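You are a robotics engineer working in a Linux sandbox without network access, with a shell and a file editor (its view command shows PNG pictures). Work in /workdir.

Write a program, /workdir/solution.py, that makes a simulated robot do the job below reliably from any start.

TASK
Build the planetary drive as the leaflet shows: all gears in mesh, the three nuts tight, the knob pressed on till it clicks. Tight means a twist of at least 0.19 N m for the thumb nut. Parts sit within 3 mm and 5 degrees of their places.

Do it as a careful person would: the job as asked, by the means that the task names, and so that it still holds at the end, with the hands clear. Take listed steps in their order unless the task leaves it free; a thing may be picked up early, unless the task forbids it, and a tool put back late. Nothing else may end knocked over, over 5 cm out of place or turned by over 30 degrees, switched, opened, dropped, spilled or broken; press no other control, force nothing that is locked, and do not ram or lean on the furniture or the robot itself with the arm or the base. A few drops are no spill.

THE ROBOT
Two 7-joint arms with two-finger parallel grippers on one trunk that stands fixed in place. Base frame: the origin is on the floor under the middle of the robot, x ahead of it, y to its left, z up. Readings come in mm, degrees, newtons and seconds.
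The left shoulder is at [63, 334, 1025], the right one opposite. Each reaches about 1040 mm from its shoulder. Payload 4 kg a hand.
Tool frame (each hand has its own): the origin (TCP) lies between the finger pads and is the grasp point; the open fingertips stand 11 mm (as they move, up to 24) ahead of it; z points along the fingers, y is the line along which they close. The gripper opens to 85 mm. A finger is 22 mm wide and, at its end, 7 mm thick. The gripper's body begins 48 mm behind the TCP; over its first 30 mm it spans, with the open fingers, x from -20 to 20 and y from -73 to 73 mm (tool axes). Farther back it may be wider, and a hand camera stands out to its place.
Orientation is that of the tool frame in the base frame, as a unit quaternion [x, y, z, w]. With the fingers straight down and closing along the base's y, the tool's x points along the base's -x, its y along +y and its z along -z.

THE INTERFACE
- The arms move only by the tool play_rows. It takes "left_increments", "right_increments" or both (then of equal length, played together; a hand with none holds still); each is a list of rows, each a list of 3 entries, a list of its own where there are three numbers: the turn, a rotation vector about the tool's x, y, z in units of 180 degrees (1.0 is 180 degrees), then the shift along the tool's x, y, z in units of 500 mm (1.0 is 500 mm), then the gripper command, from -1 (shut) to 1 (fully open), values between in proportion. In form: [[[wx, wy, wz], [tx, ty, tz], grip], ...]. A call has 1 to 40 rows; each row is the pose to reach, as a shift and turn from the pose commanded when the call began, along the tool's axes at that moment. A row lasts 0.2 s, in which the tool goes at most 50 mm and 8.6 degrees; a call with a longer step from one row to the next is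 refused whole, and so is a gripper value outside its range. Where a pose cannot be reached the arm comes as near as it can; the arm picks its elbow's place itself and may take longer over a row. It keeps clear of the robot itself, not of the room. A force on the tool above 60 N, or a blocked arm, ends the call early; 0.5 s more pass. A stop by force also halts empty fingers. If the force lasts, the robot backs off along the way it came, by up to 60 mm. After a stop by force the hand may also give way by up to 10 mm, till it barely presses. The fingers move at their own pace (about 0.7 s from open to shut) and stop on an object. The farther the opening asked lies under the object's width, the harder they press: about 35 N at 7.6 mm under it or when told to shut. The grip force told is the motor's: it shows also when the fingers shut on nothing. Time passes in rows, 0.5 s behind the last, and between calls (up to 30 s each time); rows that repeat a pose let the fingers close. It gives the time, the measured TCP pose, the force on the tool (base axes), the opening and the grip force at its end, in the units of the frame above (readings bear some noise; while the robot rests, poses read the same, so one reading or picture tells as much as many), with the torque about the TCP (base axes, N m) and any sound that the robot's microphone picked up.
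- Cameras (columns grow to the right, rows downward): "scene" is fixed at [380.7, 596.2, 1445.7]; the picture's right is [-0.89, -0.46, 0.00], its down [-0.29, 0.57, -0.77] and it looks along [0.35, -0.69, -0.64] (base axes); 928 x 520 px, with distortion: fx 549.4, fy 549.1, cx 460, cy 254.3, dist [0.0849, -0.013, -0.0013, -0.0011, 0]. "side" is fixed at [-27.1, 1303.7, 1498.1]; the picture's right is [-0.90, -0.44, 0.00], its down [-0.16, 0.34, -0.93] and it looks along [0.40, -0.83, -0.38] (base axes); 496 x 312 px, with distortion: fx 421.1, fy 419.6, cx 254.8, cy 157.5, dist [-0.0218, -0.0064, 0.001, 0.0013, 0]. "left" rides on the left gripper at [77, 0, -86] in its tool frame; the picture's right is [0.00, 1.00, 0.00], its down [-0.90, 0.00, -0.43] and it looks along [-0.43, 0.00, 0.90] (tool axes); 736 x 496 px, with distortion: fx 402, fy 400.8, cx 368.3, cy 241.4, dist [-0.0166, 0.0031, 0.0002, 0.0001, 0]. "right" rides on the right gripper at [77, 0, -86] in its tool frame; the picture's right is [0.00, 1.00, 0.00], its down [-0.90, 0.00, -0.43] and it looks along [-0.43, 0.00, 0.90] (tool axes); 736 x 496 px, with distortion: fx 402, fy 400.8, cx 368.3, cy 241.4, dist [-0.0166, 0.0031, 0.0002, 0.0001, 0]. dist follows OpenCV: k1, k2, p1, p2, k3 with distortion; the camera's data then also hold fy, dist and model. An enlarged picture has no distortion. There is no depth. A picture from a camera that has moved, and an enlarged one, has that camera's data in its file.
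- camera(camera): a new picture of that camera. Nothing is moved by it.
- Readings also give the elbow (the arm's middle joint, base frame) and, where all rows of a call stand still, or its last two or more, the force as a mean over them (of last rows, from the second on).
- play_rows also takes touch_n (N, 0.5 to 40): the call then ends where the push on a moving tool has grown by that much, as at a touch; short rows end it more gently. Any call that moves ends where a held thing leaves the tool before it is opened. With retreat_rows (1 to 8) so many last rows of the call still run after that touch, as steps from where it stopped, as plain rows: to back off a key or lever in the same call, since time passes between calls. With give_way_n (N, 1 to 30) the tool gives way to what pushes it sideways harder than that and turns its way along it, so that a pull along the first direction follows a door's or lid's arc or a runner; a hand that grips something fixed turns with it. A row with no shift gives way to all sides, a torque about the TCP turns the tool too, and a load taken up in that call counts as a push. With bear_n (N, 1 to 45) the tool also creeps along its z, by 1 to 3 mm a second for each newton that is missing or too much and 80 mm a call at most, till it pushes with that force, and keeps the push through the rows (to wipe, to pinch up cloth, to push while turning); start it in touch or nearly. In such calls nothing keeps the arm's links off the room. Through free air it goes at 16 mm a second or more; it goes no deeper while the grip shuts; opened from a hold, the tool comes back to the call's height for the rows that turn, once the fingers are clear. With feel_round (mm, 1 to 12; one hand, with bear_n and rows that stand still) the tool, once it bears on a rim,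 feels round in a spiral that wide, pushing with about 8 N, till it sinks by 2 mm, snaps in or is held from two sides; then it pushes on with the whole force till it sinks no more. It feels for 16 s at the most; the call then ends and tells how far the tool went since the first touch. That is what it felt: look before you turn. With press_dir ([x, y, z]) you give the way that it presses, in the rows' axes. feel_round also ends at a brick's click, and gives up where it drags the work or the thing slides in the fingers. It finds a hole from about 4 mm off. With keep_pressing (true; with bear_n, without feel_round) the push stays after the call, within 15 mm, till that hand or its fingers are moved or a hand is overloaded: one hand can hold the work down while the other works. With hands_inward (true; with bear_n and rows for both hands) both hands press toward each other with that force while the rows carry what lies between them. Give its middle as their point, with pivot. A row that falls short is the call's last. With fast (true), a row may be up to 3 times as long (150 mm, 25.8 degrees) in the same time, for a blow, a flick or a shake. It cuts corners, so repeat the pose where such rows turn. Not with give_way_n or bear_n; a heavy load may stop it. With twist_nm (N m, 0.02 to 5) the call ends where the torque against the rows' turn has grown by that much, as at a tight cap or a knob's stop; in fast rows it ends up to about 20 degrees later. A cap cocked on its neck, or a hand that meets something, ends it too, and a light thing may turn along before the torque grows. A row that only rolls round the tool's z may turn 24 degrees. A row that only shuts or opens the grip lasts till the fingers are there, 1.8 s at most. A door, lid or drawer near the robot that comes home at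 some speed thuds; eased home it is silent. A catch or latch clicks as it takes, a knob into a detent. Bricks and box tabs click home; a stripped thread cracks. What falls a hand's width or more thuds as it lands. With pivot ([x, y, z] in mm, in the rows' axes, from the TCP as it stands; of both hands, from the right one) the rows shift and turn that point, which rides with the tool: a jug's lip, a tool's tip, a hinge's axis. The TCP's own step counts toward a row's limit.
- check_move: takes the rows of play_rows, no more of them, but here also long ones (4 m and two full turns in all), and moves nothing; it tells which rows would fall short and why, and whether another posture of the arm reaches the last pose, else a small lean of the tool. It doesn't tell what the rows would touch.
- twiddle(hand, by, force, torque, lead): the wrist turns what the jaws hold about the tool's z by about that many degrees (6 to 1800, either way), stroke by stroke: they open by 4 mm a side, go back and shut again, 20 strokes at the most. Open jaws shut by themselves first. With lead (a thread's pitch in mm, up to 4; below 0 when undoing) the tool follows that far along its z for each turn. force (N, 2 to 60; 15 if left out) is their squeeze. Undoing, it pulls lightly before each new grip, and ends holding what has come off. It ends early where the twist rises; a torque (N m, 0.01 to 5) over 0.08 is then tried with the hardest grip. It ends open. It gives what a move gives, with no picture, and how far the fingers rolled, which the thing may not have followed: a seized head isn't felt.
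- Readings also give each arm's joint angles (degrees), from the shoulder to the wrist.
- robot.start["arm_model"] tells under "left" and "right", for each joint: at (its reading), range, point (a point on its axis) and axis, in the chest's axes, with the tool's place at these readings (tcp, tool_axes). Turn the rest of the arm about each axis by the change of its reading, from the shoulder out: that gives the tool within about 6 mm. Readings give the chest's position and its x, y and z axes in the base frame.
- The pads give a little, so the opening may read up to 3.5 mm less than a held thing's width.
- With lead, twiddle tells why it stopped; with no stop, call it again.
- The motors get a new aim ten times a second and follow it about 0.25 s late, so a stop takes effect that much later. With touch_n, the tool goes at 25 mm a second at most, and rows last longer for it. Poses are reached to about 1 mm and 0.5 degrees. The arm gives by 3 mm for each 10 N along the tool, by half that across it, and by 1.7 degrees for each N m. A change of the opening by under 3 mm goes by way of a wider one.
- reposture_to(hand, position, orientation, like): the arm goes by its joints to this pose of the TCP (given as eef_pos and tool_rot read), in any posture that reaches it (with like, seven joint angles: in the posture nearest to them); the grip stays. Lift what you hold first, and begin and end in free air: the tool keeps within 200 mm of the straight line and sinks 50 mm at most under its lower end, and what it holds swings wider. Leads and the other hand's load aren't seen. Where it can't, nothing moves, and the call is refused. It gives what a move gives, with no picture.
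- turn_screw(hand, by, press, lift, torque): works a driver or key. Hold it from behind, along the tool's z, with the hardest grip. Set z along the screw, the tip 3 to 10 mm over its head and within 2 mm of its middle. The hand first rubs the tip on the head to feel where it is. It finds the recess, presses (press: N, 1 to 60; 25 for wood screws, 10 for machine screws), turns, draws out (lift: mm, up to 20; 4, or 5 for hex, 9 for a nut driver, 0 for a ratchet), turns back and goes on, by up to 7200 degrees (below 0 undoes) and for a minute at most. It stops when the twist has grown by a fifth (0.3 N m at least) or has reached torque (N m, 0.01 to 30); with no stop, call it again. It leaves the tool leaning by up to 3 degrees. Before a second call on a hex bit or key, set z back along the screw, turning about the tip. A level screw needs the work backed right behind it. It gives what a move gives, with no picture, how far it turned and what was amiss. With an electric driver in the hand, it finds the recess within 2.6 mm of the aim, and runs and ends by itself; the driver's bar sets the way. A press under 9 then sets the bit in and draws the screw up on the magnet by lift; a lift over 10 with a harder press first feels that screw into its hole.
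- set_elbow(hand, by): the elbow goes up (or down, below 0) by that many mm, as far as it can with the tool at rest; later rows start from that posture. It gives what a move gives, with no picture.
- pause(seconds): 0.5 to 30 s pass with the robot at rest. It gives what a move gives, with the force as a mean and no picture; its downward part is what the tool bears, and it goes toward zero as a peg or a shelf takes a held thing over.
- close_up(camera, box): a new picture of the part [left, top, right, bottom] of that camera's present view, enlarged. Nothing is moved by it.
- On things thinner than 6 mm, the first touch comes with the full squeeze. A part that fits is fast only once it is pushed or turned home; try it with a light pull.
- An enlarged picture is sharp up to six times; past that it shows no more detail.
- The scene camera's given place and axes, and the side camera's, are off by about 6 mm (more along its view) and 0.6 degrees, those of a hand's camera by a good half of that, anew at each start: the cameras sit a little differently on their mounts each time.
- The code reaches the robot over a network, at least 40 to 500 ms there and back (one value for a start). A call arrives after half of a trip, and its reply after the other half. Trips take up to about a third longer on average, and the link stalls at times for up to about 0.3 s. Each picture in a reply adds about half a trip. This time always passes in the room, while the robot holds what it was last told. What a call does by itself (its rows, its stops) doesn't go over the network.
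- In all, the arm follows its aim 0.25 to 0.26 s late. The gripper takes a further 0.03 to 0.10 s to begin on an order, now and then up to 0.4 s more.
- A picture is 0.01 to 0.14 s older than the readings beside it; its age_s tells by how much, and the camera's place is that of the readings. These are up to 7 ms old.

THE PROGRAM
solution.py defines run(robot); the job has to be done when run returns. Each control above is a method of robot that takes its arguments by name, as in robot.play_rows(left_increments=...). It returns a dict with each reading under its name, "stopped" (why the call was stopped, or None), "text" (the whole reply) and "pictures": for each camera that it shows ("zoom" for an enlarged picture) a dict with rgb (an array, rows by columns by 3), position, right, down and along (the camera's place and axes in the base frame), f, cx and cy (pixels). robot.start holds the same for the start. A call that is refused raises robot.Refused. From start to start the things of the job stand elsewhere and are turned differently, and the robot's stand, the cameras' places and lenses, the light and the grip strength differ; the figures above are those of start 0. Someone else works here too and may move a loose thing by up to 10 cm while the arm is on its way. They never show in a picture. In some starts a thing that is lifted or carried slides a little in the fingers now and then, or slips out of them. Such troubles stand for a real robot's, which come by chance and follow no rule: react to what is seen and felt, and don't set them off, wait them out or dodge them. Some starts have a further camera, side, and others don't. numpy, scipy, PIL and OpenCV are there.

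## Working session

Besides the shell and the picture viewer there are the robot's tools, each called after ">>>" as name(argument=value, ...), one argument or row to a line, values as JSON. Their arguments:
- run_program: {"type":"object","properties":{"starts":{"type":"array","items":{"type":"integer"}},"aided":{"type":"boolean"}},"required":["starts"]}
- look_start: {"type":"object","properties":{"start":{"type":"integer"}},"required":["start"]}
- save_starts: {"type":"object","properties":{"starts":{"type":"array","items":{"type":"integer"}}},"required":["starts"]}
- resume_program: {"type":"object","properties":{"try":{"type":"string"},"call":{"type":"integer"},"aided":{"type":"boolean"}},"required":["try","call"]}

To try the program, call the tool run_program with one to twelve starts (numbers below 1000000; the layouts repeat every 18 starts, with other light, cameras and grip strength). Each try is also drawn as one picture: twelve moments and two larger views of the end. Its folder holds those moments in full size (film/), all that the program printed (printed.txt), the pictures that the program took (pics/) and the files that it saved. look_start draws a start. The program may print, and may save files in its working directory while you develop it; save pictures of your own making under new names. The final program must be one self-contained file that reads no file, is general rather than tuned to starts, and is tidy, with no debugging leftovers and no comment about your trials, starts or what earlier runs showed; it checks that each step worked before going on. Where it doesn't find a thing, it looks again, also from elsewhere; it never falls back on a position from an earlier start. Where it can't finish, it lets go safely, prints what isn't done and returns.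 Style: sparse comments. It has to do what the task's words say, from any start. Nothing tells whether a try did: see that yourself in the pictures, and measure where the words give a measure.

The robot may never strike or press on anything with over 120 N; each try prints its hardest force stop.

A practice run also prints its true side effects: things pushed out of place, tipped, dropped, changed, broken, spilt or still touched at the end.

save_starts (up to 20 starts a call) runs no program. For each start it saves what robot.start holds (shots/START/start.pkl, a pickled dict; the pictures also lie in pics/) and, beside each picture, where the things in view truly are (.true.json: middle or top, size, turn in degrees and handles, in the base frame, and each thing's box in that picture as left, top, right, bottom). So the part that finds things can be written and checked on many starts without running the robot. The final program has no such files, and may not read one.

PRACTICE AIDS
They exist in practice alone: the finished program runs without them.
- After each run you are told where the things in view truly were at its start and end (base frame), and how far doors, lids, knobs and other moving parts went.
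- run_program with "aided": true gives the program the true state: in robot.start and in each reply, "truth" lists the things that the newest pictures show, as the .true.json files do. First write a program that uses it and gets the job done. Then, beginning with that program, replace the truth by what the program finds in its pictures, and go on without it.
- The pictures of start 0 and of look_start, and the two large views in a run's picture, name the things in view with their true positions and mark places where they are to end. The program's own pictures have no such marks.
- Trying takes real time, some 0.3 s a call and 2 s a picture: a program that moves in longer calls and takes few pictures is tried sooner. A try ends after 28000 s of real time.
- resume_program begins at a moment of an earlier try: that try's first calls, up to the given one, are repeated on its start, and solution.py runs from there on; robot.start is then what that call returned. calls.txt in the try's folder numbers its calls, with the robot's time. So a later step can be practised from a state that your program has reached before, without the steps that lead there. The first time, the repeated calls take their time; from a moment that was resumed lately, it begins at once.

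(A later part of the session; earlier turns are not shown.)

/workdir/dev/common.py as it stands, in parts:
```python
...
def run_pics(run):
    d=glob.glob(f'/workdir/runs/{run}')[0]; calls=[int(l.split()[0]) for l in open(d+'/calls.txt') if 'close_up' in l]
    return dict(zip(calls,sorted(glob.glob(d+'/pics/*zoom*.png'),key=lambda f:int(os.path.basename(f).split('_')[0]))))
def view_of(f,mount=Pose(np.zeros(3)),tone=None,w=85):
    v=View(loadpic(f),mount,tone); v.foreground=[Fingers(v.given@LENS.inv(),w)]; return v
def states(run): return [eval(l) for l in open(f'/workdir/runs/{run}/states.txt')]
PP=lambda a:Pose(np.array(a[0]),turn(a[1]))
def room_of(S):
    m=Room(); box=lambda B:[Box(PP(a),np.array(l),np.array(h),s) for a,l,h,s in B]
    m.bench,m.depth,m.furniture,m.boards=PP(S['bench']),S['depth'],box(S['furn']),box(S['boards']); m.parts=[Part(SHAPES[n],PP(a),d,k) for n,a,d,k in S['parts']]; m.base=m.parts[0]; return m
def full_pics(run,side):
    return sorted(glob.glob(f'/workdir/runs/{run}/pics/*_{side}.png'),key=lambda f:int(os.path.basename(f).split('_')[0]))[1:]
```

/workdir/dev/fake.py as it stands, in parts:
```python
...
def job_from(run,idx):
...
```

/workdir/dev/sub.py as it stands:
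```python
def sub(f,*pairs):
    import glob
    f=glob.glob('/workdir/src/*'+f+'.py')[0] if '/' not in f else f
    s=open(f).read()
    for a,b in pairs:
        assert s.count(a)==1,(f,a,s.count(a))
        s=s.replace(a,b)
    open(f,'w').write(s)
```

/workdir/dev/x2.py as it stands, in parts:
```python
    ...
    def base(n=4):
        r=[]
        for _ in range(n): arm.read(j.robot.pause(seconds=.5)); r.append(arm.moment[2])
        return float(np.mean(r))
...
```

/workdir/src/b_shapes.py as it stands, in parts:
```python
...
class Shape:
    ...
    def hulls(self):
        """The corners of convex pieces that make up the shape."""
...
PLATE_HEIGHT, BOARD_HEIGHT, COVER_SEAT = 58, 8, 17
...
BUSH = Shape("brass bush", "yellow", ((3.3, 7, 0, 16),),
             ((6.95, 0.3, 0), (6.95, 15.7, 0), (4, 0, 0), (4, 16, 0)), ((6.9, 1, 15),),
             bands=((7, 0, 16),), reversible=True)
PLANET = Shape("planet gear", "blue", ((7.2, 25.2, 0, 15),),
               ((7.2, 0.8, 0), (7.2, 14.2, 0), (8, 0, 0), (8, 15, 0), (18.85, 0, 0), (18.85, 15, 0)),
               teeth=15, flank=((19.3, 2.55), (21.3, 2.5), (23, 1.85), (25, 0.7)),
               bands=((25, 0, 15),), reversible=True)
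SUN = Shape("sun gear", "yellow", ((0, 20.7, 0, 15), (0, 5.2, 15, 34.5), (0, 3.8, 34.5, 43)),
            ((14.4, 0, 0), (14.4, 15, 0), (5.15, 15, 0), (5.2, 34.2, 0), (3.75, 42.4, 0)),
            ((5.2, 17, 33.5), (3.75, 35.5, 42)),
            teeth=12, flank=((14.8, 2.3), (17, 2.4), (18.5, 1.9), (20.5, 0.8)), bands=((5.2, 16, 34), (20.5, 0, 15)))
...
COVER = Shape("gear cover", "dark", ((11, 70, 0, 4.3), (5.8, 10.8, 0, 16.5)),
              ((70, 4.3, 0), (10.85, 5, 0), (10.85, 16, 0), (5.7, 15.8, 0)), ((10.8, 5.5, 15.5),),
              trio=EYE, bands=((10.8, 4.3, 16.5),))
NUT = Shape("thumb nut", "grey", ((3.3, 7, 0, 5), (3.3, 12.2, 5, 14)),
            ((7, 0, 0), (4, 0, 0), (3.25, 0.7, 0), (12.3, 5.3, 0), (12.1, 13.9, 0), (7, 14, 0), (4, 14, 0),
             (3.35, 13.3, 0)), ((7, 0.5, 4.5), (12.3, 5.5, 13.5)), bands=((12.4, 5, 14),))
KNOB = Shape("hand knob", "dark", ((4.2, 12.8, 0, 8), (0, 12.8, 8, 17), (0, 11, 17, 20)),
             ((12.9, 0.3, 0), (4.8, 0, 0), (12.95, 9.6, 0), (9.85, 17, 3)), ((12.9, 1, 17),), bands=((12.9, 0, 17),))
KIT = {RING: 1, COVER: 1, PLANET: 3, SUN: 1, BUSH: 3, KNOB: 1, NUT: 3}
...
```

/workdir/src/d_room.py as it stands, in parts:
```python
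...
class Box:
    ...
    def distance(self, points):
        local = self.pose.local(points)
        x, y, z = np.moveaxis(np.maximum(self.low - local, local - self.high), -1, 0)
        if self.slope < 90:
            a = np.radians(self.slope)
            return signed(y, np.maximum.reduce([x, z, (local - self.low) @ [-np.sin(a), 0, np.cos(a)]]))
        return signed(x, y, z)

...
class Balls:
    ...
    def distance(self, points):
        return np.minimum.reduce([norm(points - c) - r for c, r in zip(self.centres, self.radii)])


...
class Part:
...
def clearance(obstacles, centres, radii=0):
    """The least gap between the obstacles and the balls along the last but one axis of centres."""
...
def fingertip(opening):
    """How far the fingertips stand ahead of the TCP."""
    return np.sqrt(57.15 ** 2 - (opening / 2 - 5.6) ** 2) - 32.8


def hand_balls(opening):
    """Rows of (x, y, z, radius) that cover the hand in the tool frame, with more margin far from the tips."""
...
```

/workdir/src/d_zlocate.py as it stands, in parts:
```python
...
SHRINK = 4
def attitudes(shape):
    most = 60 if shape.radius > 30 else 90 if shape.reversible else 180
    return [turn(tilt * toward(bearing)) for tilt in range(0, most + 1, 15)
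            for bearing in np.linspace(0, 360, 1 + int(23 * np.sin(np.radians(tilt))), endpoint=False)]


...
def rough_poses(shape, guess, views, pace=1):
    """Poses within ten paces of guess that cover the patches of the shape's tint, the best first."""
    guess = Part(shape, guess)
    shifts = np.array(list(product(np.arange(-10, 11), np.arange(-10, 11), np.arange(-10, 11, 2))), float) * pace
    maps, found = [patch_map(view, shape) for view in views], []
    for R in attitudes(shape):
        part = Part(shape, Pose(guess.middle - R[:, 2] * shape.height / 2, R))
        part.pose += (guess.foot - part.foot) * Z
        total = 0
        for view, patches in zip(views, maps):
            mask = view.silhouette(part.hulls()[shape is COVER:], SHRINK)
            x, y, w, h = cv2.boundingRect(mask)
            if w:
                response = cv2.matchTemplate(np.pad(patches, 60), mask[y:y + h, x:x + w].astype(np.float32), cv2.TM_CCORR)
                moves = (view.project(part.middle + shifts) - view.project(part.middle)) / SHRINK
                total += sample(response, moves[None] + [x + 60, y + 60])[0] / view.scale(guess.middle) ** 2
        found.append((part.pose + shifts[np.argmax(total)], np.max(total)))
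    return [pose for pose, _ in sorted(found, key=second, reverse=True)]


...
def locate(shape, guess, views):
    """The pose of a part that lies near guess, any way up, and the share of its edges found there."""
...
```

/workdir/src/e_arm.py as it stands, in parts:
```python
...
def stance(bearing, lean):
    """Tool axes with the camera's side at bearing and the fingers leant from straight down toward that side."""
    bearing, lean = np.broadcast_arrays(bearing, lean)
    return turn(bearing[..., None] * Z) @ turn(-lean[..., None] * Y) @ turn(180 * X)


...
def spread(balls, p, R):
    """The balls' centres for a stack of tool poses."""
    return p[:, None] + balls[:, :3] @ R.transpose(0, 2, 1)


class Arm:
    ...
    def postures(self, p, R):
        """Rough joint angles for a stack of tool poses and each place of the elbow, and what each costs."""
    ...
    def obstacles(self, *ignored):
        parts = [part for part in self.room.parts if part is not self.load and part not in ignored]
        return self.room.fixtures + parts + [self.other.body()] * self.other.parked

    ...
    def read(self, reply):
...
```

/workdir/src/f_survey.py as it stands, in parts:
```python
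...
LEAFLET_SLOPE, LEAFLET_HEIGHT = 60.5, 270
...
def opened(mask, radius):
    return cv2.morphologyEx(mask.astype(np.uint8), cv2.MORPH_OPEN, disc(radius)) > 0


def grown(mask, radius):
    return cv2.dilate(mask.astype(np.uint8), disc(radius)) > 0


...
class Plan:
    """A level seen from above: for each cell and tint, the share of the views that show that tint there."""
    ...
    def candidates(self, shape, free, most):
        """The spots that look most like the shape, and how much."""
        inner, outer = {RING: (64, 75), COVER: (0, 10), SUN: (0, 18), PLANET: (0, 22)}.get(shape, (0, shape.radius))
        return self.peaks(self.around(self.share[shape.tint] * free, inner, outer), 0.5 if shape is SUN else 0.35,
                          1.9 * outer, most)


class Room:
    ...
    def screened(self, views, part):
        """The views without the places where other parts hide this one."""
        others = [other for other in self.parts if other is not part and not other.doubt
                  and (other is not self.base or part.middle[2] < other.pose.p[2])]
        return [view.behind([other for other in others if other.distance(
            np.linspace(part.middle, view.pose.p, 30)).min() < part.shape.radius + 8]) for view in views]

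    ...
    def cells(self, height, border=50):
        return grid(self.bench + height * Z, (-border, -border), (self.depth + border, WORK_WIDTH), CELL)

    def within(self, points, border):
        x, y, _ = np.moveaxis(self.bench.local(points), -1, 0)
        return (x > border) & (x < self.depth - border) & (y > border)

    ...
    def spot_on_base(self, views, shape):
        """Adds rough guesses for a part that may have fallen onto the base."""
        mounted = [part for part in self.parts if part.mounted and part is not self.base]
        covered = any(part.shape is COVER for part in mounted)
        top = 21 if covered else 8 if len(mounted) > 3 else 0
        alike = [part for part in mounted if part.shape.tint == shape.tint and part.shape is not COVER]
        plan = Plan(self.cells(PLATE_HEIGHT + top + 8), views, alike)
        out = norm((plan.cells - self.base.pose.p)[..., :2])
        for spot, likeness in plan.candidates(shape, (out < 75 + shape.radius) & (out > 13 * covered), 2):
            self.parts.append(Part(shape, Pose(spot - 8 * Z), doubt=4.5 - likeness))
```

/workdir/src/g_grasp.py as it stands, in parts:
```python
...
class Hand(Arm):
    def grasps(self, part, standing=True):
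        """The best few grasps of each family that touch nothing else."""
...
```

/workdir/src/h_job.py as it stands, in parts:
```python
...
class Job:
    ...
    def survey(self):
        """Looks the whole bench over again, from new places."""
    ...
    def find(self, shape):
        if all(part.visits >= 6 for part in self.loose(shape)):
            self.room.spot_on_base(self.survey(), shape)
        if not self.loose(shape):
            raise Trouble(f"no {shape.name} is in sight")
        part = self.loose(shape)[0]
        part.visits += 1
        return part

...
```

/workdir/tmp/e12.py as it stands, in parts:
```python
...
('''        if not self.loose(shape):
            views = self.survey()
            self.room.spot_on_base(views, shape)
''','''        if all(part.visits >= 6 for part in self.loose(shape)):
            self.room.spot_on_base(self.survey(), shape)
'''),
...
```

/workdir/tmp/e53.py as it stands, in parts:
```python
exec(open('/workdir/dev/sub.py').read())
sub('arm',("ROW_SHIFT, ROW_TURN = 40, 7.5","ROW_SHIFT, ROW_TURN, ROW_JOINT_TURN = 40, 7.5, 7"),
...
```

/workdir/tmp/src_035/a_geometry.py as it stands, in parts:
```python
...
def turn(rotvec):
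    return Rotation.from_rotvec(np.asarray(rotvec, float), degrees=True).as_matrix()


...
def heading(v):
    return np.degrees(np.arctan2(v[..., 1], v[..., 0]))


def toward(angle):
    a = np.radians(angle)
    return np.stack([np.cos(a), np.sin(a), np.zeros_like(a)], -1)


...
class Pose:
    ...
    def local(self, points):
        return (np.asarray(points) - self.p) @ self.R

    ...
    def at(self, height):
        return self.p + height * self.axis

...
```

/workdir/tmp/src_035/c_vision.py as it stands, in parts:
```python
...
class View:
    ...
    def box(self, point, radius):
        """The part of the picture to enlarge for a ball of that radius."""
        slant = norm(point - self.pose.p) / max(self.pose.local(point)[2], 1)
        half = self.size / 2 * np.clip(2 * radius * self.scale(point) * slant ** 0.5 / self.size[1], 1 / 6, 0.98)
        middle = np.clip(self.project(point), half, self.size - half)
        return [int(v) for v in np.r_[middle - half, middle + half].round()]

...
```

View /workdir/tmp/a.png

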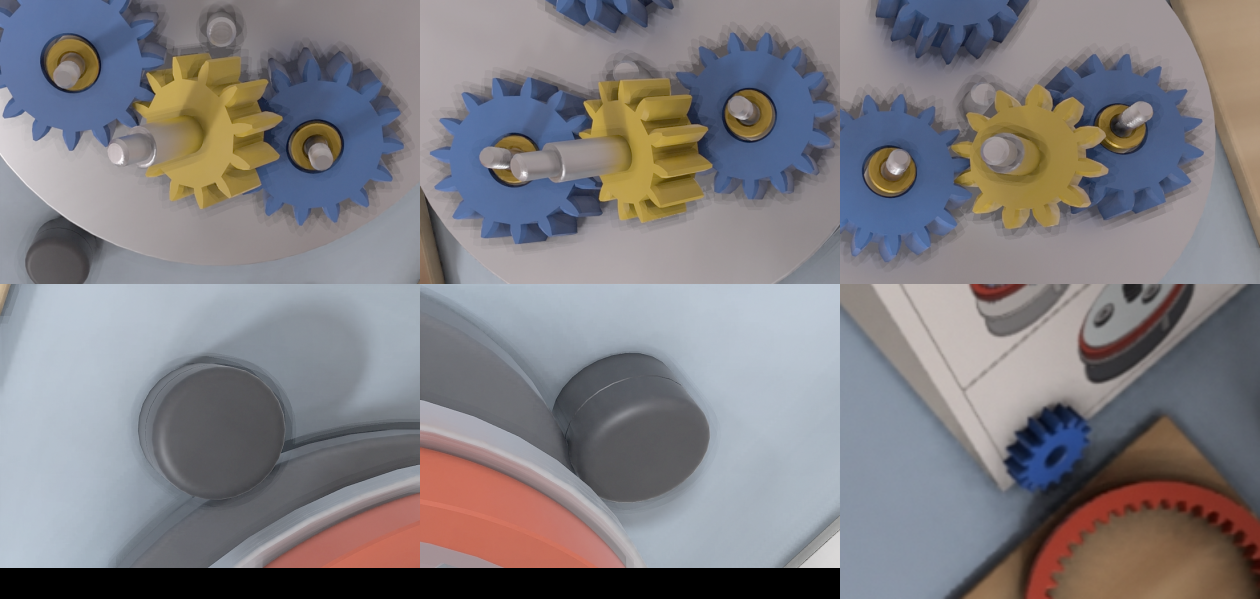

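```bash
cd /workdir && sed -n 1,62p src/b_shapes.py; sed -n '/^def hand_balls/,/^class\|^@data/p' src/d_room.py; cat > tmp/t38.py <<'EOF'
exec(open('/workdir/dev/fake.py').read())
S=states('041_start116')[-1]; m=room_of(S); P=run_pics('041_start116'); K=sorted(P)
mo,_,tone,_,_=S['arms'][1]
part=Part(SUN,Pose(np.array([708,-115,m.level+PLATE_HEIGHT+8.])))
for cs in((366,368,370),(414,416,418)):
    V=m.screened([view_of(P[max(k for k in K if k<=c)],PP(mo),np.array(tone)) for c in cs],part)
    for n in(2,3):
        t=time.time(); pose,s=locate(SUN,part.pose,V[:n]); print(n,pose.at(SUN.height/2),round(pose.tilt),round(s,2),round(time.time()-t,1))
    print([(round(p.tilt),round(heading(p.axis)),*p.at(SUN.height/2).round().astype(int).tolist()) for p in rough_poses(SUN,part.pose,V)[:8]])
EOF
python3 tmp/t38.py
```

```text
# ---------------------------------------------------------------- the parts

@dataclass(frozen=True, eq=False)
class Shape:
    """A turned part; z runs up its axis from its foot."""
    name: str
    tint: str
    solids: tuple             # (bore radius, outer radius, bottom, top)
    rims: tuple               # circular edges: (radius, z, fillet)
    walls: tuple = ()         # cylinders seen in outline: (radius, bottom, top)
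    teeth: int = 0            # a tooth lies on +x
    flank: tuple = ()         # (radius, half thickness) along a tooth
    trio: object = None       # a shape that is repeated at the three studs
    bands: tuple = ()         # where to grip, the first one for mounting: (half width, bottom, top)
    reversible: bool = False  # either face may be up

    @property
    def radius(self):
        return max(s[1] for s in self.solids)

    @property
    def height(self):
        return max(s[3] for s in self.solids)

    @property
    def period(self):
        return 360 / self.teeth if self.teeth else 120 if self.trio else 0

    @cached_property
    def hulls(self):
        """The corners of convex pieces that make up the shape."""
        pieces = []
        for bore, outer, *ends in self.solids:
            arcs = np.arange(0, 360, 20)[:, None] + [0, 10, 20] if bore > 20 else [np.linspace(0, 360, int(16 + outer / 2))]
            pieces += [np.vstack([r * toward(arc) + z * Z for r, z in product((outer, bore)[:1 + (bore > 20)], ends)])
                       for arc in arcs]
        return pieces


STUDS = 40.5 * toward(np.array([0., 120, 240]))
PLATE_HEIGHT, BOARD_HEIGHT, COVER_SEAT = 58, 8, 17

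STUD = Shape("stud", "grey", ((0, 3, 0, 29),), ((2.75, 0, 0), (1.95, 28.7, 0)), ((2.85, 1, 27.5),))
BASE = Shape("drive base", "grey", ((0, 79, -PLATE_HEIGHT, -0.7), (0, 4, 0, 10.5)),
             ((78.9, -0.7, 0), (3.85, 0, 0), (3.85, 9.7, 0)), ((3.9, 1, 8.5),), trio=STUD)
BUSH = Shape("brass bush", "yellow", ((3.3, 7, 0, 16),),
             ((6.95, 0.3, 0), (6.95, 15.7, 0), (4, 0, 0), (4, 16, 0)), ((6.9, 1, 15),),
             bands=((7, 0, 16),), reversible=True)
PLANET = Shape("planet gear", "blue", ((7.2, 25.2, 0, 15),),
               ((7.2, 0.8, 0), (7.2, 14.2, 0), (8, 0, 0), (8, 15, 0), (18.85, 0, 0), (18.85, 15, 0)),
               teeth=15, flank=((19.3, 2.55), (21.3, 2.5), (23, 1.85), (25, 0.7)),
               bands=((25, 0, 15),), reversible=True)
SUN = Shape("sun gear", "yellow", ((0, 20.7, 0, 15), (0, 5.2, 15, 34.5), (0, 3.8, 34.5, 43)),
            ((14.4, 0, 0), (14.4, 15, 0), (5.15, 15, 0), (5.2, 34.2, 0), (3.75, 42.4, 0)),
            ((5.2, 17, 33.5), (3.75, 35.5, 42)),
            teeth=12, flank=((14.8, 2.3), (17, 2.4), (18.5, 1.9), (20.5, 0.8)), bands=((5.2, 16, 34), (20.5, 0, 15)))
RING = Shape("ring gear", "red", ((60.3, 75.6, 0, 15),), ((75.6, 0.3, 0), (75.6, 14.7, 0)),
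             teeth=42, flank=((60.6, 1.1), (66.2, 3.9)), bands=((7.6, 0, 15),), reversible=True)
EYE = Shape("eye", "dark", (), ((3.9, 4.5, 0), (6, 4.5, 0)))
COVER = Shape("gear cover", "dark", ((11, 70, 0, 4.3), (5.8, 10.8, 0, 16.5)),
              ((70, 4.3, 0), (10.85, 5, 0), (10.85, 16, 0), (5.7, 15.8, 0)), ((10.8, 5.5, 15.5),),
              trio=EYE, bands=((10.8, 4.3, 16.5),))
def hand_balls(opening):
    """Rows of (x, y, z, radius) that cover the hand in the tool frame, with more margin far from the tips."""
    y, tip = opening / 2, fingertip(opening)
    half = [(x, y + dy, tip - 0.3, 0.3) for x in (-10.7, 0, 10.7) for dy in (0.3, 6.7)]
    half += [(x, y + 3.5, tip - dz, 3.7) for x in (-7.5, 0, 7.5) for dz in (3.7, 11, 19, 28)]
    half += [(0, y + 7, tip - dz, 7.5) for dz in (12, 22, 32)]
    half += [(x, y + dy, tip - dz, 11) for x in (-7, 7) for dy, dz in ((8, 44), (23, 50))]
    half += [(0, 42 + y / 2, -45 - y / 3, 19), (0, 56 + y / 5, -64 - y / 3, 19), (0, 16, -68, 27)]
    half += [(-42, 7, -93, 19), (-42, 7, -108, 19), (81, 12, -98, 23), (62, 32, -151, 22), (62, 11, -151, 22)]
    whole = [(0, 0, -115, 46), (0, 0, -160, 46), (0, 0, -210, 48), (0, 0, -260, 56), (0, 0, -310, 64)]
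    return np.array(half + [(x, -y, z, r) for x, y, z, r in half] + whole)


@dataclass
2 [ 706.69 -106.85  828.53] 21 0.3 3.0
3 [ 707.79 -106.18  829.33] 31 0.31 4.5
[(0, 0, 708, -114, 830), (120, -90, 709, -125, 813), (120, -72, 712, -125, 813), (105, -74, 712, -125, 815), (105, -90, 710, -125, 815), (15, 90, 708, -110, 833), (15, -90, 708, -118, 829), (15, 30, 712, -112, 833)]
2 [ 710.38 -124.01  816.77] 110 0.27 3.1
3 [ 707.77 -125.7   814.03] 115 0.25 4.4
[(0, 0, 708, -115, 830), (105, -74, 712, -125, 815), (120, -72, 711, -125, 811), (120, -90, 709, -125, 811), (105, -90, 709, -125, 815), (15, 90, 708, -110, 831), (15, 30, 711, -112, 831), (15, -30, 711, -117, 831)]
```

```bash
cd /workdir && cat > tmp/e54.py <<'EOF'
exec(open('/workdir/dev/sub.py').read())
sub('zlocate',("part.hulls()[shape is COVER:], SHRINK)","part.hulls()[tinted], SHRINK)"),
("""    for R in attitudes(shape):
""","""    tinted = {COVER: slice(1, None), SUN: slice(1)}.get(shape, slice(None))
    for R in attitudes(shape):
"""))
EOF
python3 tmp/e54.py; python3 tmp/t38.py; cat > tmp/t39.py <<'EOF'
exec(open('/workdir/dev/fake.py').read())
j=job_from('041_start108',-1); m=j.room
k=[p for p in m.parts if p.shape is KNOB][0]; print(k.pose.p,m.base.pose.local(k.pose.p),[(round(f.distance(k.middle))) for f in m.furniture],[(p.shape.name,p.pose.p.round()) for p in m.parts if not p.mounted])
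for a in j.hands:
    G=a.grasps(k); print(a.side,len(G))
    obs=a.obstacles(k); out=heading(k.pose.p-m.base.pose.p)
    for b in(out,out+180):
      for lean in(-16,-8,0,8,16):
        R=stance(b,lean); p=k.pose.p+8*Z+5*toward(out)-fingertip(26)*R[:,2]; B=hand_balls(30)
        g=[float(clearance([o],spread(B,p[None],R[None]),B[:,3])[0]) for o in obs]; i=np.argmin(g)
        print(round(b),lean,a.postures(p[None],R[None])[1].min().round(1),a.postures(p[None]+60*Z,R[None])[1].min().round(1),round(g[i],1),getattr(getattr(obs[i],'shape',0),'name',i),end=' | ')
    print()
EOF
python3 tmp/t39.py
```

```text
2 [ 706.85 -105.24  828.  ] 36 0.61 2.5
3 [ 706.81 -105.22  827.95] 36 0.62 3.8
[(120, -72, 713, -125, 811), (120, -54, 716, -125, 811), (0, 0, 708, -114, 830), (105, 129, 699, -105, 815), (90, -60, 717, -125, 817), (120, -90, 708, -125, 811), (90, -45, 718, -125, 817), (75, 129, 699, -105, 822)]
2 [ 706.7  -105.38  828.07] 36 0.61 2.2
3 [ 706.69 -105.29  828.07] 36 0.6 4.6
[(60, 54, 716, -105, 825), (60, 72, 713, -105, 825), (90, 120, 700, -105, 817), (60, 90, 708, -105, 827), (105, -59, 716, -125, 815), (45, 58, 713, -106, 831), (0, 0, 708, -115, 830), (45, 79, 710, -105, 831)]
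[776.32 -31.42 740.44] [ 63.16  64.4  -58.24] [523, 525, 65, 372, 332] [('thumb nut', array([809.,  98., 741.])), ('hand knob', array([776., -31., 740.]))]
left 0
52 -16 inf inf 5.1 0 | 52 -8 inf inf 6.6 0 | 52 0 inf inf 1.1 drive base | 52 8 inf inf -4.7 drive base | 52 16 inf inf -10.3 drive base | 232 -16 inf inf -10.3 drive base | 232 -8 inf inf -5.0 sun gear | 232 0 inf inf 1.1 drive base | 232 8 inf inf 6.6 0 | 232 16 inf inf 5.1 0 | 
right 0
52 -16 inf inf 5.1 0 | 52 -8 inf inf 6.6 0 | 52 0 inf inf 1.1 drive base | 52 8 inf inf -4.7 drive base | 52 16 0.0 0.0 -10.3 drive base | 232 -16 0.0 0.0 -10.3 drive base | 232 -8 inf inf -5.0 sun gear | 232 0 inf inf 1.1 drive base | 232 8 inf inf 6.6 0 | 232 16 inf inf 5.1 0 | 
```

```bash
cd /workdir && cat > tmp/t40.py <<'EOF'
exec(open('/workdir/dev/fake.py').read())
for run in('041_start103','041_start116','041_start110'):
    S=states(run)[-1]; m=room_of(S); V=[]
    for i,side in enumerate(('left','right')):
        mo,_,tone,_,_=S['arms'][i]; V+=[view_of(f,PP(mo),np.array(tone)) for f in full_pics(run,side)[-8:]]
    plan=Plan(m.cells(15),V,[p for p in m.parts if p.mounted]); gap=clearance(m.furniture[2:],plan.cells[...,None,:]-14*Z)
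    inner=opened(gap<2,1)&~grown(gap>=2,8); free=(gap<25)&~inner&m.within(plan.cells,3)
    print(run,[(s.name,[(*p[:2].round().astype(int).tolist(),round(float(l),2)) for p,l in plan.candidates(s,free,2)]) for s in(PLANET,SUN,BUSH,NUT,KNOB)])
j=job_from('041_start103',-1); m=j.room
for tilt in(55,65):
    R=turn(-tilt*Y); p=Part(PLANET,Pose(np.array([847,68,765.])-7.5*R[:,2],R)); m.parts.append(p)
    print([(len(a.grasps(p)),len(a.grasps(p,False))) for a in j.hands]); m.parts.pop()
EOF
python3 tmp/t40.py
```

```text
041_start103 [('planet gear', [(846, 68, 0.69)]), ('sun gear', []), ('brass bush', []), ('thumb nut', [(844, 350, 0.83), (1020, 98, 0.81)]), ('hand knob', [(1034, -310, 0.41), (1034, 12, 0.36)])]
041_start116 [('planet gear', []), ('sun gear', []), ('brass bush', []), ('thumb nut', [(1026, -323, 1.0), (992, -323, 1.0)]), ('hand knob', [(870, 341, 0.44), (1014, 341, 0.4)])]
041_start110 [('planet gear', []), ('sun gear', []), ('brass bush', []), ('thumb nut', [(1027, 201, 1.0), (1017, 389, 1.0)]), ('hand knob', [(917, 393, 0.46)])]
[(34, 8), (28, 2)]
[(31, 16), (28, 8)]
```

```bash
cd /workdir && cat > tmp/e55.py <<'EOF'
exec(open('/workdir/dev/sub.py').read())
sub('survey',("""            self.parts.append(Part(shape, Pose(spot - 8 * Z), doubt=4.5 - likeness))
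""","""            self.parts.append(Part(shape, Pose(spot - 8 * Z), doubt=4.5 - likeness))

    def spot_by_leaflet(self, views, shape):
        \"\"\"Adds a rough guess for a coloured part that may have rolled against a leaflet.\"\"\"
        plan = Plan(self.cells(15), views, [part for part in self.parts if part.mounted])
        leaflets = [box for box in self.furniture[2:] if box.slope == LEAFLET_SLOPE]
        gap = clearance(leaflets, plan.cells[..., None, :] - 14 * Z)
        foot = (gap < 25) & grown(gap > 2, 8) & (shape.tint not in ("grey", "dark"))
        for spot, likeness in plan.candidates(shape, foot, 1):
            self.parts.append(Part(shape, Pose(spot - 15 * Z), doubt=5 - likeness))
"""))
sub('job',("""            self.room.spot_on_base(self.survey(), shape)
""","""            views = self.survey()
            self.room.spot_on_base(views, shape)
            self.room.spot_by_leaflet(views, shape)
"""))
EOF
python3 tmp/e55.py; cat > tmp/t41.py <<'EOF'
exec(open('/workdir/dev/fake.py').read())
run='041_start103'
S=states(run)[-1]; m=room_of(S); V=[]
for i,side in enumerate(('left','right')):
    mo,_,tone,_,_=S['arms'][i]; V+=[view_of(f,PP(mo),np.array(tone)) for f in full_pics(run,side)[-8:]]
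n=len(m.parts)
for s in KIT: m.spot_by_leaflet(V,s)
print([(p.shape.name,p.pose.p,p.doubt) for p in m.parts[n:]],[(s.name,s.tint) for s in KIT]); m.furniture=m.furniture[:2]; m.spot_by_leaflet(V,PLANET)
EOF
python3 tmp/t41.py; grep -A28 "left the tool" runs/041_start101/trace.txt | cut -c1-170 | head -50; grep -B16 "ring gear doesn" runs/041_start110/trace.txt | cut -c1-140 | head -60
```

```text
[('planet gear', array([845.54,  67.58, 741.5 ]), np.float64(4.314049624888387)), ('brass bush', array([1041.54, -176.42,  741.5 ]), np.float64(4.589783109627721))] [('ring gear', 'red'), ('gear cover', 'dark'), ('planet gear', 'blue'), ('sun gear', 'yellow'), ('brass bush', 'yellow'), ('hand knob', 'dark'), ('thumb nut', 'grey')]
847 c504   * reposture_to None stopped (right hand): the held thing left the tool; the commanded pose is now the measured one 
847 c504 !! offer the right arm was stopped: stopped (right hand): the held thing left the tool; the commanded pose is now the measured one
847 c504 recover
860 c513 spot []
860 c513 spot base [('over', 715, -163, 4.1), ('over', 671, -191, 4.1)]
860 c513 STEP 8 gear cover
865 c517   inspect right [ 0.11 -0.03 -0.15] 0.0 0.71 0.64
871 c521   locate gear cover 2 [ 747.24 -160.96  886.05] tilt 54 0.42
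904 c523   locate gear cover 3 [ 750.97 -160.62  922.33] tilt 67 0.3
940 c529 spot []
940 c529 !! carry_out no gear cover lies where one seemed to
940 c529 recover
943 c530 STEP 8 gear cover
948 c534   inspect right [-0.15  0.04  0.22] -0.0 0.67 0.67
953 c538   locate gear cover 2 [ 645.29 -149.73  895.95] tilt 52 0.44
986 c540   locate gear cover 3 [ 696.2  -221.02  893.74] tilt 67 0.31
1022 c546 spot []
1022 c546 !! carry_out no gear cover lies where one seemed to
1022 c546 recover
1025 c547 STEP 8 gear cover
1025 c547 survey
1060 c576 spot [('over', 750, -435, 2.8), ('knob', 559, 247, 2.7), (' nut', 535, -503, 2.5), (' nut', 709, -313, 2.7), (' nut', 607, -269, 3.0)]
1060 c576 spot base [('over', 705, -261, 4.0), ('over', 723, -253, 4.1)]
1070 c581   inspect right [-0.12  0.08 -0.26] 0.03 0.75 0.62
1076 c585   locate gear cover 2 [ 663.55 -226.27  891.4 ] tilt 47 0.69
1108 c587   locate gear cover 3 [ 663.69 -229.41  892.12] tilt 47 0.33
1143 c593 spot []
1143 c593 !! carry_out no gear cover lies where one seemed to
1143 c593 recover
1147 c594 STEP 8 gear cover
724 c380   inspect left [-0.1  -0.05 -0.32] 0.08 0.72 0.66
724 c380   seated [-0.35 -0.2  -0.22] 0.09 0.76
724 c380 STEP 7 ring gear
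732 c384   locate ring gear 2 [718.7  147.07 749.15] tilt 0 0.81
743 c389      {'touch_n': 5}  [665.8 189.  777.2] [-0.5  0.4 -0.1] 25.6
743 c389   reach left ring gear lean 16 world 16 cost 1.17 glance 0.83 ()
747 c391      {'touch_n': 5}  [665.7 189.  787.1] [-0.3 -0.3 -1.1] 16.1
748 c392   inland 200 [ 0.  0. 38.] [ 0.  0. 38.]
750 c394   load [ 9.25 -0.44  3.75] [-0.62 -0.11 -0.67] [0.21, 0.21] 0.9 16.1
755 c396   stayed True 0.66
755 c397   load [-0.17  0.04 -0.02] [ 0.1  -0.08 -0.04] [0.27, 0.83] 0.84 16.1
759 c399   load [-0.02  0.07 -0.01] [ 0.01 -0.   -0.03] [0.26, 0.87] 0.87 16.1
761 c400   offer [669.67 -55.15 828.12]
765 c401      {'touch_n': 4} STOP [671.5 -54.8 827.5] [ 0.5 -0.3 -0.4] 15.7
765 c401   inserted True [ 2.05 -0.07  0.4 ]
775 c408   inspect left [0.02 0.02 0.03] -0.07 0.63 0.66
775 c408 !! confirm the ring gear doesn't sit right
775 c408 recover
782 c410 STEP 7 ring gear
796 c418   inspect right [-0.13  0.59 -0.25] 0.14 0.62 0.66
802 c422   locate ring gear 2 [737.82 -72.51 798.93] tilt 0 0.84
810 c427   inspect right [-0.01 -0.04  0.36] -0.01 0.75 0.66
810 c427 !! confirm the ring gear doesn't sit right
```

```bash
cd /workdir && sed -n 63,200p src/b_shapes.py; cat src/c_vision.py | sed '/^def fit/,/^def miss/d'; sed '/^def hand_balls/,/^@data/d' src/d_room.py; sh build.sh; awk 'length>125' solution.py | wc -l
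```

```text
NUT = Shape("thumb nut", "grey", ((3.3, 7, 0, 5), (3.3, 12.2, 5, 14)),
            ((7, 0, 0), (4, 0, 0), (3.25, 0.7, 0), (12.3, 5.3, 0), (12.1, 13.9, 0), (7, 14, 0), (4, 14, 0),
             (3.35, 13.3, 0)), ((7, 0.5, 4.5), (12.3, 5.5, 13.5)), bands=((12.4, 5, 14),))
KNOB = Shape("hand knob", "dark", ((4.2, 12.8, 0, 8), (0, 12.8, 8, 17), (0, 11, 17, 20)),
             ((12.9, 0.3, 0), (4.8, 0, 0), (12.95, 9.6, 0), (9.85, 17, 3)), ((12.9, 1, 17),), bands=((12.9, 0, 17),))
KIT = {RING: 1, COVER: 1, PLANET: 3, SUN: 1, BUSH: 3, KNOB: 1, NUT: 3}


def inside(shape, points, skin=0.15):
    r, z = np.hypot(points[..., 0], points[..., 1]), points[..., 2]
    hit = np.zeros(r.shape, bool)
    for bore, outer, bottom, top in shape.solids:
        hit |= (r > bore + skin if bore else True) & (r < outer - skin) & (z > bottom + skin) & (z < top - skin)
    if shape.teeth:
        radii, halves = np.transpose(shape.flank)
        off = r * np.radians(abs(wrap(heading(points), shape.period)))
        hit &= (r < radii[0] - 0.7) | (r > radii[-1] + 0.7) | (off < np.interp(r, radii, halves) - skin)
    return hit


def outline(shape, eye):
    """Points and tangents of the edges seen from eye, all in the shape's frame."""
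    points, tangents = [], []
    for r, z, fillet in shape.rims:
        out = toward(np.linspace(0, 360, int(20 + 12 * r ** 0.5), endpoint=False))
        rim = r * out + z * Z
        if fillet:
            sight = eye - rim
            normal = unit(sight[:, 2:] * out - np.sum(sight * out, 1)[:, None] * Z) * np.sign(sight[:, 2:])
            keep = normal[:, 2] > 0
            points.append((rim + fillet * normal)[keep])
            tangents.append(unit(np.cross(sight, normal))[keep])
        else:
            points.append(rim)
            tangents.append(np.cross(Z, out))
    for (r, bottom, top), side in product(shape.walls, (-1, 1)):
        if norm(eye[:2]) > 1.2 * r:
            out = toward(heading(eye) + side * np.degrees(np.arccos(r / norm(eye[:2]))))
            heights = np.linspace(bottom, top, int(1.2 * (top - bottom) * norm(unit(eye)[:2])) + 1)
            points.append(r * out + heights[:, None] * Z)
            tangents.append(np.tile(Z, (len(heights), 1)))
    if shape.teeth:
        radii, halves = np.transpose(shape.flank)
        out = toward(np.arange(shape.teeth) * shape.period)
        across = np.cross(Z, out)
        for r, side, z in product(np.linspace(radii[0] + 0.6, radii[-1] - 0.6, 3), (-1, 1), (1.5, 13.5)):
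            low, half, high = np.interp([r - 0.5, r, r + 0.5], radii, halves)
            points.append(r * out + side * half * across + z * Z)
            tangents.append(unit(out + side * (high - low) * across))
    points, tangents = np.vstack(points), np.vstack(tangents)
    rays = points[:, None] + unit(eye - points)[:, None] * np.geomspace(0.5, 40, 14)[:, None]
    seen = ~inside(shape, rays).any(1)
    points, tangents = points[seen], tangents[seen]
    for stud in STUDS if shape.trio else ():
        p, t = outline(shape.trio, eye - stud)
        points, tangents = np.vstack([points, p + stud]), np.vstack([tangents, t])
    return points, tangents


# ---------------------------------------------------------------- pictures

class View:
    """A picture with its camera; mount corrects the camera's given place, tone is the bench's colour in it."""

    def __init__(self, picture, mount=Pose(np.zeros(3)), tone=None):
        self.rgb = np.ascontiguousarray(picture["rgb"], np.uint8)
        axes = np.array([picture[k] for k in ("right", "down", "along")], float).T
        self.given = Pose(np.array(picture["position"], float), Rotation.from_matrix(axes).as_matrix())
        self.pose = self.given @ mount
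        self.focal = np.array([picture["f"], picture.get("fy", picture["f"])])
        self.centre = np.array([picture["cx"], picture["cy"]]) - 0.5
        self.dist = np.array(picture.get("dist", np.zeros(5)), float)
        self.size = np.array(self.rgb.shape[1::-1])
        self.tone, self.layers = tone, {}
        self.foreground, self.screens = [], []

    def project(self, points):
        v = self.pose.local(points)
        depth = np.maximum(v[..., 2], 1)
        x, y = np.clip(v[..., 0] / depth, -1.5, 1.5), np.clip(v[..., 1] / depth, -1.5, 1.5)
        k1, k2, p1, p2, k3 = self.dist
        r2 = x * x + y * y
        gain = 1 + r2 * (k1 + r2 * (k2 + r2 * k3))
        bent = [x * gain + 2 * p1 * x * y + p2 * (r2 + 2 * x * x), y * gain + 2 * p2 * x * y + p1 * (r2 + 2 * y * y)]
        return np.stack(bent, -1) * self.focal + self.centre

    def rays(self, pixels):
        flat = (np.reshape(pixels, (-1, 1, 2)) - self.centre) / self.focal
        flat = cv2.undistortPoints(flat, np.eye(3), self.dist)[:, 0]
        return unit(np.c_[flat, np.ones(len(flat))]) @ self.pose.R.T

    def on_level(self, pixels, z):
        rays = self.rays(pixels)
        return self.pose.p + rays * (z - self.pose.p[2]) / np.minimum(rays[:, 2:], -1e-3)

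    def scale(self, point):
        return self.focal[0] / max(self.pose.local(point)[2], 1)

    def sees(self, points, border=3):
        pixels = self.project(points)
        seen = ((pixels > border) & (pixels < self.size - 1 - border)).all(-1)
        for screen in self.foreground + self.screens:
            seen &= ~screen.hides(self.pose.p, points)
        return seen

    def behind(self, screens):
        view = copy(self)
        view.screens = screens
        return view

    def box(self, point, radius):
        """The part of the picture to enlarge for a ball of that radius."""
        slant = norm(point - self.pose.p) / max(self.pose.local(point)[2], 1)
        half = self.size / 2 * np.clip(2 * radius * self.scale(point) * slant ** 0.5 / self.size[1], 1 / 6, 0.98)
        middle = np.clip(self.project(point), half, self.size - half)
        return [int(v) for v in np.r_[middle - half, middle + half].round()]

    def logs(self, pixels, blur):
        """Samples the smoothed logarithm of the picture, in which edges don't depend on the light."""
        level = int(np.clip(round(2 * np.log2(max(blur, 1))), 0, 6))
        if level not in self.layers:
            smooth = cv2.GaussianBlur(self.rgb.astype(np.float32), (0, 0), 2 ** (level / 2))
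            self.layers[level] = (np.log(smooth + np.float32(4 + 0.12 * self.rgb.mean())) * 10000).astype(np.uint16)
        return sample(self.layers[level], pixels) / np.float32(10000)

    def chroma(self, blur=1):
        """Log ratios red/green and blue/green, which shadows leave alone, and the log brightness."""
        logs = np.log(cv2.GaussianBlur(self.rgb.astype(np.float32), (0, 0), blur) + 3)
        return np.dstack([logs[..., 0] - logs[..., 1], logs[..., 2] - logs[..., 1], logs[..., 1]])

    @cached_property
    def tints(self):
        """A packed mask for each kind of colour, and one ("any") for all that the fingers leave open."""
        red, blue, light = np.moveaxis(self.chroma() - self.tone, -1, 0)
        bench = (np.hypot(red, blue) < 0.055) & (light > -1.3)
        grey = ~bench & (abs(red - 0.1) < 0.09) & (abs(blue + 0.07) < 0.1)
        masks = dict(bench=bench, wood=(abs(red - 0.32) < 0.11) & (abs(blue + 0.4) < 0.1), grey=grey,
                     dark=grey & (light < -0.62), yellow=(blue < -0.55) & (abs(red - 0.3) < 0.3), blue=blue > 0.25,
                     red=red > 0.75, green=(red < -0.2) & (blue < -0.1), any=True)
        pixels = np.dstack(np.meshgrid(*(np.arange(1.5, n, 4) for n in self.size)))
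        free = self.behind([]).sees(self.pose.p + 300 * self.rays(pixels), -1).reshape(pixels.shape[:2])
        free = cv2.resize(free.astype(np.uint8), tuple(self.size))
        return {name: np.packbits(free * mask, 1) for name, mask in masks.items()}

    def tint(self, name):
        return np.unpackbits(self.tints[name], 1, self.size[0])

    def silhouette(self, hulls, shrink=1):
        mask = np.zeros(self.size[::-1] // shrink, np.uint8)
        for points in hulls:
            cv2.fillConvexPoly(mask, cv2.convexHull(((self.project(points) + 0.5) // shrink).astype(np.int32)), 1)
        return mask


def sample(image, pixels):
    return cv2.remap(image, np.asarray(pixels, np.float32), None, cv2.INTER_LINEAR, borderMode=cv2.BORDER_REPLICATE)


def match_edges(shape, pose, view, reach):
    """For each edge point in sight: its normal, the way to the picture's edge, and that edge's strength."""
    points, tangents = outline(shape, pose.local(view.pose.p))
    points = pose.world(points)
    seen = view.sees(points)
    points = points[seen]
    normals = unit(np.cross(tangents[seen] @ pose.R.T, view.pose.p - points))
    if not len(points):
        return points, normals, np.zeros(0), np.zeros(0)
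    scale = view.scale(pose.p)
    reach = max(reach, 1.5 / scale)
    step = max(reach / 6, 0.6 / scale)
    ticks = np.arange(-14, 15) * step
    pixels = view.project(points)
    across = view.project(points + normals) - pixels
    lines = pixels[:, None] + across[:, None] * ticks[:, None]
    along = (across[:, ::-1] * [1, -1])[:, None] * max(0.25, 1.5 / scale)
    profile = sum(view.logs(lines + k * along, 0.7 * step * scale) for k in (-1, 0, 1)) / 3
    change = profile[:, 2:] - profile[:, :-2]
    grey = change.mean(2, keepdims=True)
    slope = norm(grey + 2 * (change - grey))
    before, here, after = slope[:, :-2], slope[:, 1:-1], slope[:, 2:]
    relief = np.maximum(here - np.percentile(slope, 35, axis=1)[:, None], 0) * (here >= before) * (here >= after)
    strength = relief ** 2 / (relief ** 2 + 0.04 ** 2)
    best = (np.sqrt(relief * strength) * np.exp(-0.5 * (ticks[2:-2] / reach) ** 2)).argmax(1)
    a, b, c, strength = (v[np.arange(len(best)), best] for v in (before, here, after, strength))
    ways = ticks[2:-2][best] + step * np.clip(0.5 * (c - a) / np.maximum(2 * b - a - c, 1e-6), -0.5, 0.5)
    return points, normals, ways, strength


FREE, UPRIGHT, FLAT, SHIFT = (0, 1, 2, 3, 4, 5), (0, 1, 2, 5), (0, 1, 5), (0, 1)


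def robust_step(J, ways, strength, slack, damping):
    """The least-squares step that heeds those ways little that miss by more than slack."""
    step = np.zeros(J.shape[1])
    for spread in (3, 1.5, 1):
        weights = strength / (1 + ((ways - J @ step) / (spread * slack)) ** 2)
        step = np.linalg.solve(J.T * weights @ J + damping * np.eye(len(step)), J.T * weights @ ways)
    return step


    """By what angle (radians) rays from eyes a and b pass each other."""
    normal = np.cross(rays_a, rays_b)
    square = np.maximum(np.sum(normal ** 2, -1), 1e-9)
    far_a, far_b = (np.sum(np.cross(b - a, rays) * normal, -1) / square for rays in (rays_b, rays_a))
    return normal @ (b - a) / np.sqrt(square) / np.maximum(np.hypot(far_a, far_b), 100)


def solve_mount(views):
    """The camera's true seat, from features that the views share, and how unsure it is."""
    sift, features = cv2.SIFT_create(1500, contrastThreshold=0.02, enable_precise_upscale=True), []
    for view in views:
        grey = cv2.cvtColor(view.rgb, cv2.COLOR_RGB2GRAY)
        keys, marks = sift.detectAndCompute(cv2.convertScaleAbs(grey, alpha=200 / np.percentile(grey, 95)), None)
        if len(keys) > 20:
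            rays = view.rays([key.pt for key in keys])
            seen = view.sees(view.pose.p + 300 * rays)
            features.append((view.given, rays[seen] @ view.pose.R, marks[seen]))

    def misses(x, a, rays_a, b, rays_b):
        a, b = (given @ Pose(x[:3], turn(x[3:])) for given in (a, b))
        return miss(a.p, rays_a @ a.R.T, b.p, rays_b @ b.R.T)

    pairs = []
    for (a, rays_a, marks_a), (b, rays_b, marks_b) in combinations(features, 2):
        matches = [(m.queryIdx, m.trainIdx) for m, n in cv2.BFMatcher().knnMatch(marks_a, marks_b, 2)
                   if m.distance < 0.7 * n.distance]
        if len(matches) > 10 and norm(a.p - b.p) > 30:
            i, j = np.transpose(matches)
            sound = abs(misses(np.zeros(6), a, rays_a[i], b, rays_b[j])) < 0.04
            pairs.append((a, rays_a[i[sound]], b, rays_b[j[sound]]))
    if not pairs:
        raise Trouble("a hand camera shows nothing to calibrate on")
    result = least_squares(lambda x: np.concatenate([misses(x, *pair) * 1000 for pair in pairs] + [x / 20]),
                           np.zeros(6), loss="cauchy", f_scale=0.8)
    doubt = np.sqrt(np.diag(np.linalg.pinv(result.jac.T @ result.jac))[:3].max()) * 0.7
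    return Pose(result.x[:3], turn(result.x[3:])), doubt


def refine_mount(mount, shape, pose, views):
    """The camera's seat with which all views agree on an upright shape that stands near pose."""
    for reach in (2, 1.2, 0.8, 0.5, 0.5):
        found = []
        for view in views:
            view.pose = view.given @ mount
            points, normals, ways, strength = match_edges(shape, pose, view, reach)
            about_eye, about_shape = (np.radians(np.cross(points - frame.p, normals)) for frame in (view.pose, pose))
            found.append((np.c_[-normals @ view.pose.R, -about_eye @ view.pose.R, normals, about_shape[:, 2]], ways, strength))
        step = robust_step(*map(np.concatenate, zip(*found)), reach / 2, 0.3)
        mount, pose = mount @ Pose(step[:3], turn(step[3:6])), pose.spun(step[9]) + step[6:9]
    return mount


# ---------------------------------------------------------------- obstacles

def signed(*gaps):
    """Distance to a solid, from the gaps to its faces."""
    return np.sqrt(sum(np.maximum(g, 0) ** 2 for g in gaps)) + np.minimum(np.maximum.reduce(gaps), 0)


@dataclass(eq=False)
class Box:
    pose: Pose
    low: tuple
    high: tuple
    slope: float = 90   # of the face at low x

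    def distance(self, points):
        local = self.pose.local(points)
        x, y, z = np.moveaxis(np.maximum(self.low - local, local - self.high), -1, 0)
        if self.slope < 90:
            a = np.radians(self.slope)
            return signed(y, np.maximum.reduce([x, z, (local - self.low) @ [-np.sin(a), 0, np.cos(a)]]))
        return signed(x, y, z)

    def hulls(self):
        local = np.array(list(product(*np.linspace(self.low, self.high, 8).T)))
        local[:, 0] = np.maximum(local[:, 0], self.low[0] + (local[:, 2] - self.low[2]) / np.tan(np.radians(self.slope)))
        return [self.pose.world(local)]


@dataclass(eq=False)
class Balls:
    centres: np.ndarray
    radii: np.ndarray

    def distance(self, points):
        return np.minimum.reduce([norm(points - c) - r for c, r in zip(self.centres, self.radii)])


@dataclass(eq=False)
class Part:
    shape: Shape
    pose: Pose
    doubt: float = 0
    mounted: bool = False
    visits: int = 0

    @property
    def middle(self):
        return self.pose.at(self.shape.height / 2)

    def distance(self, points):
        local = self.pose.local(points)
        pieces = [(local, self.shape)] + [(local - stud, self.shape.trio) for stud in STUDS if self.shape.trio]
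        gaps = []
        for p, shape in pieces:
            r, z = np.hypot(p[..., 0], p[..., 1]), p[..., 2]
            for bore, outer, bottom, top in shape.solids:
                gaps.append(signed(np.maximum(bore - r, r - outer) if bore > 20 else r - outer,
                                   np.maximum(bottom - z, z - top)))
        return np.minimum.reduce(gaps) - self.doubt

    def hides(self, eye, points, margin=0.8):
        start, hit = self.pose.local(points), False
        way = self.pose.local(eye) - start + 1e-9
        closest = -np.sum(start[..., :2] * way[..., :2], -1) / norm(way[..., :2]) ** 2
        for bore, outer, *ends in self.shape.solids:
            enter, leave = np.sort([(z - start[..., 2]) / way[..., 2] for z in ends], 0).clip(0, 1)
            r = norm(start[..., :2] + np.array([enter, leave, closest.clip(enter, leave)])[..., None] * way[..., :2])
            hit |= (leave > enter) & (r.min(0) < outer + margin) & (r.max(0) > bore - margin)
        return hit

    def hulls(self):
        return [self.pose.world(hull) for hull in self.shape.hulls]

    @property
    def foot(self):
        return np.vstack(self.hulls())[:, 2].min()

    @property
    def top(self):
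        return np.vstack(self.hulls())[:, 2].max()


def clearance(obstacles, centres, radii=0):
    """The least gap between the obstacles and the balls along the last but one axis of centres."""
    gaps = np.full(centres.shape[:-2], 100.)
    flat = centres.reshape(-1, 3)
    middle = (flat.min(0) + flat.max(0)) / 2
    spread = norm(flat - middle).max() + np.max(radii)
    for obstacle in obstacles:
        if obstacle.distance(middle) < spread + 100:
            gaps = np.minimum(gaps, (obstacle.distance(centres) - radii).min(-1))
    return gaps


def fingertip(opening):
    """How far the fingertips stand ahead of the TCP."""
    return np.sqrt(57.15 ** 2 - (opening / 2 - 5.6) ** 2) - 32.8


class Fingers:
    tool: Pose
    opening: float

    def hides(self, eye, points):
        y, tip = self.opening / 2, fingertip(self.opening)
        blocks = [((-12.5, y - 0.5, tip - 40), (12.5, y + 14, tip + 2)), ((-22, y - 2, -100), (22, y + 36, tip - 35)),
                  ((-22, y + 10, -100), (22, 80, tip - 55)), ((-22, -1, -100), (22, 45, -46))]
        hit = False
        for mirror in ([1, 1, 1], [1, -1, 1]):
            start = self.tool.local(eye) * mirror
            pace = 1 / (self.tool.local(points) * mirror - start + 1e-9)
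            for low, high in blocks:
                a, b = (low - start) * pace, (high - start) * pace
                enter, leave = np.minimum(a, b).max(-1), np.maximum(a, b).min(-1)
                hit |= (enter < leave) & (enter < 1) & (leave > 0)
        return hit


2116 solution.py
3
```

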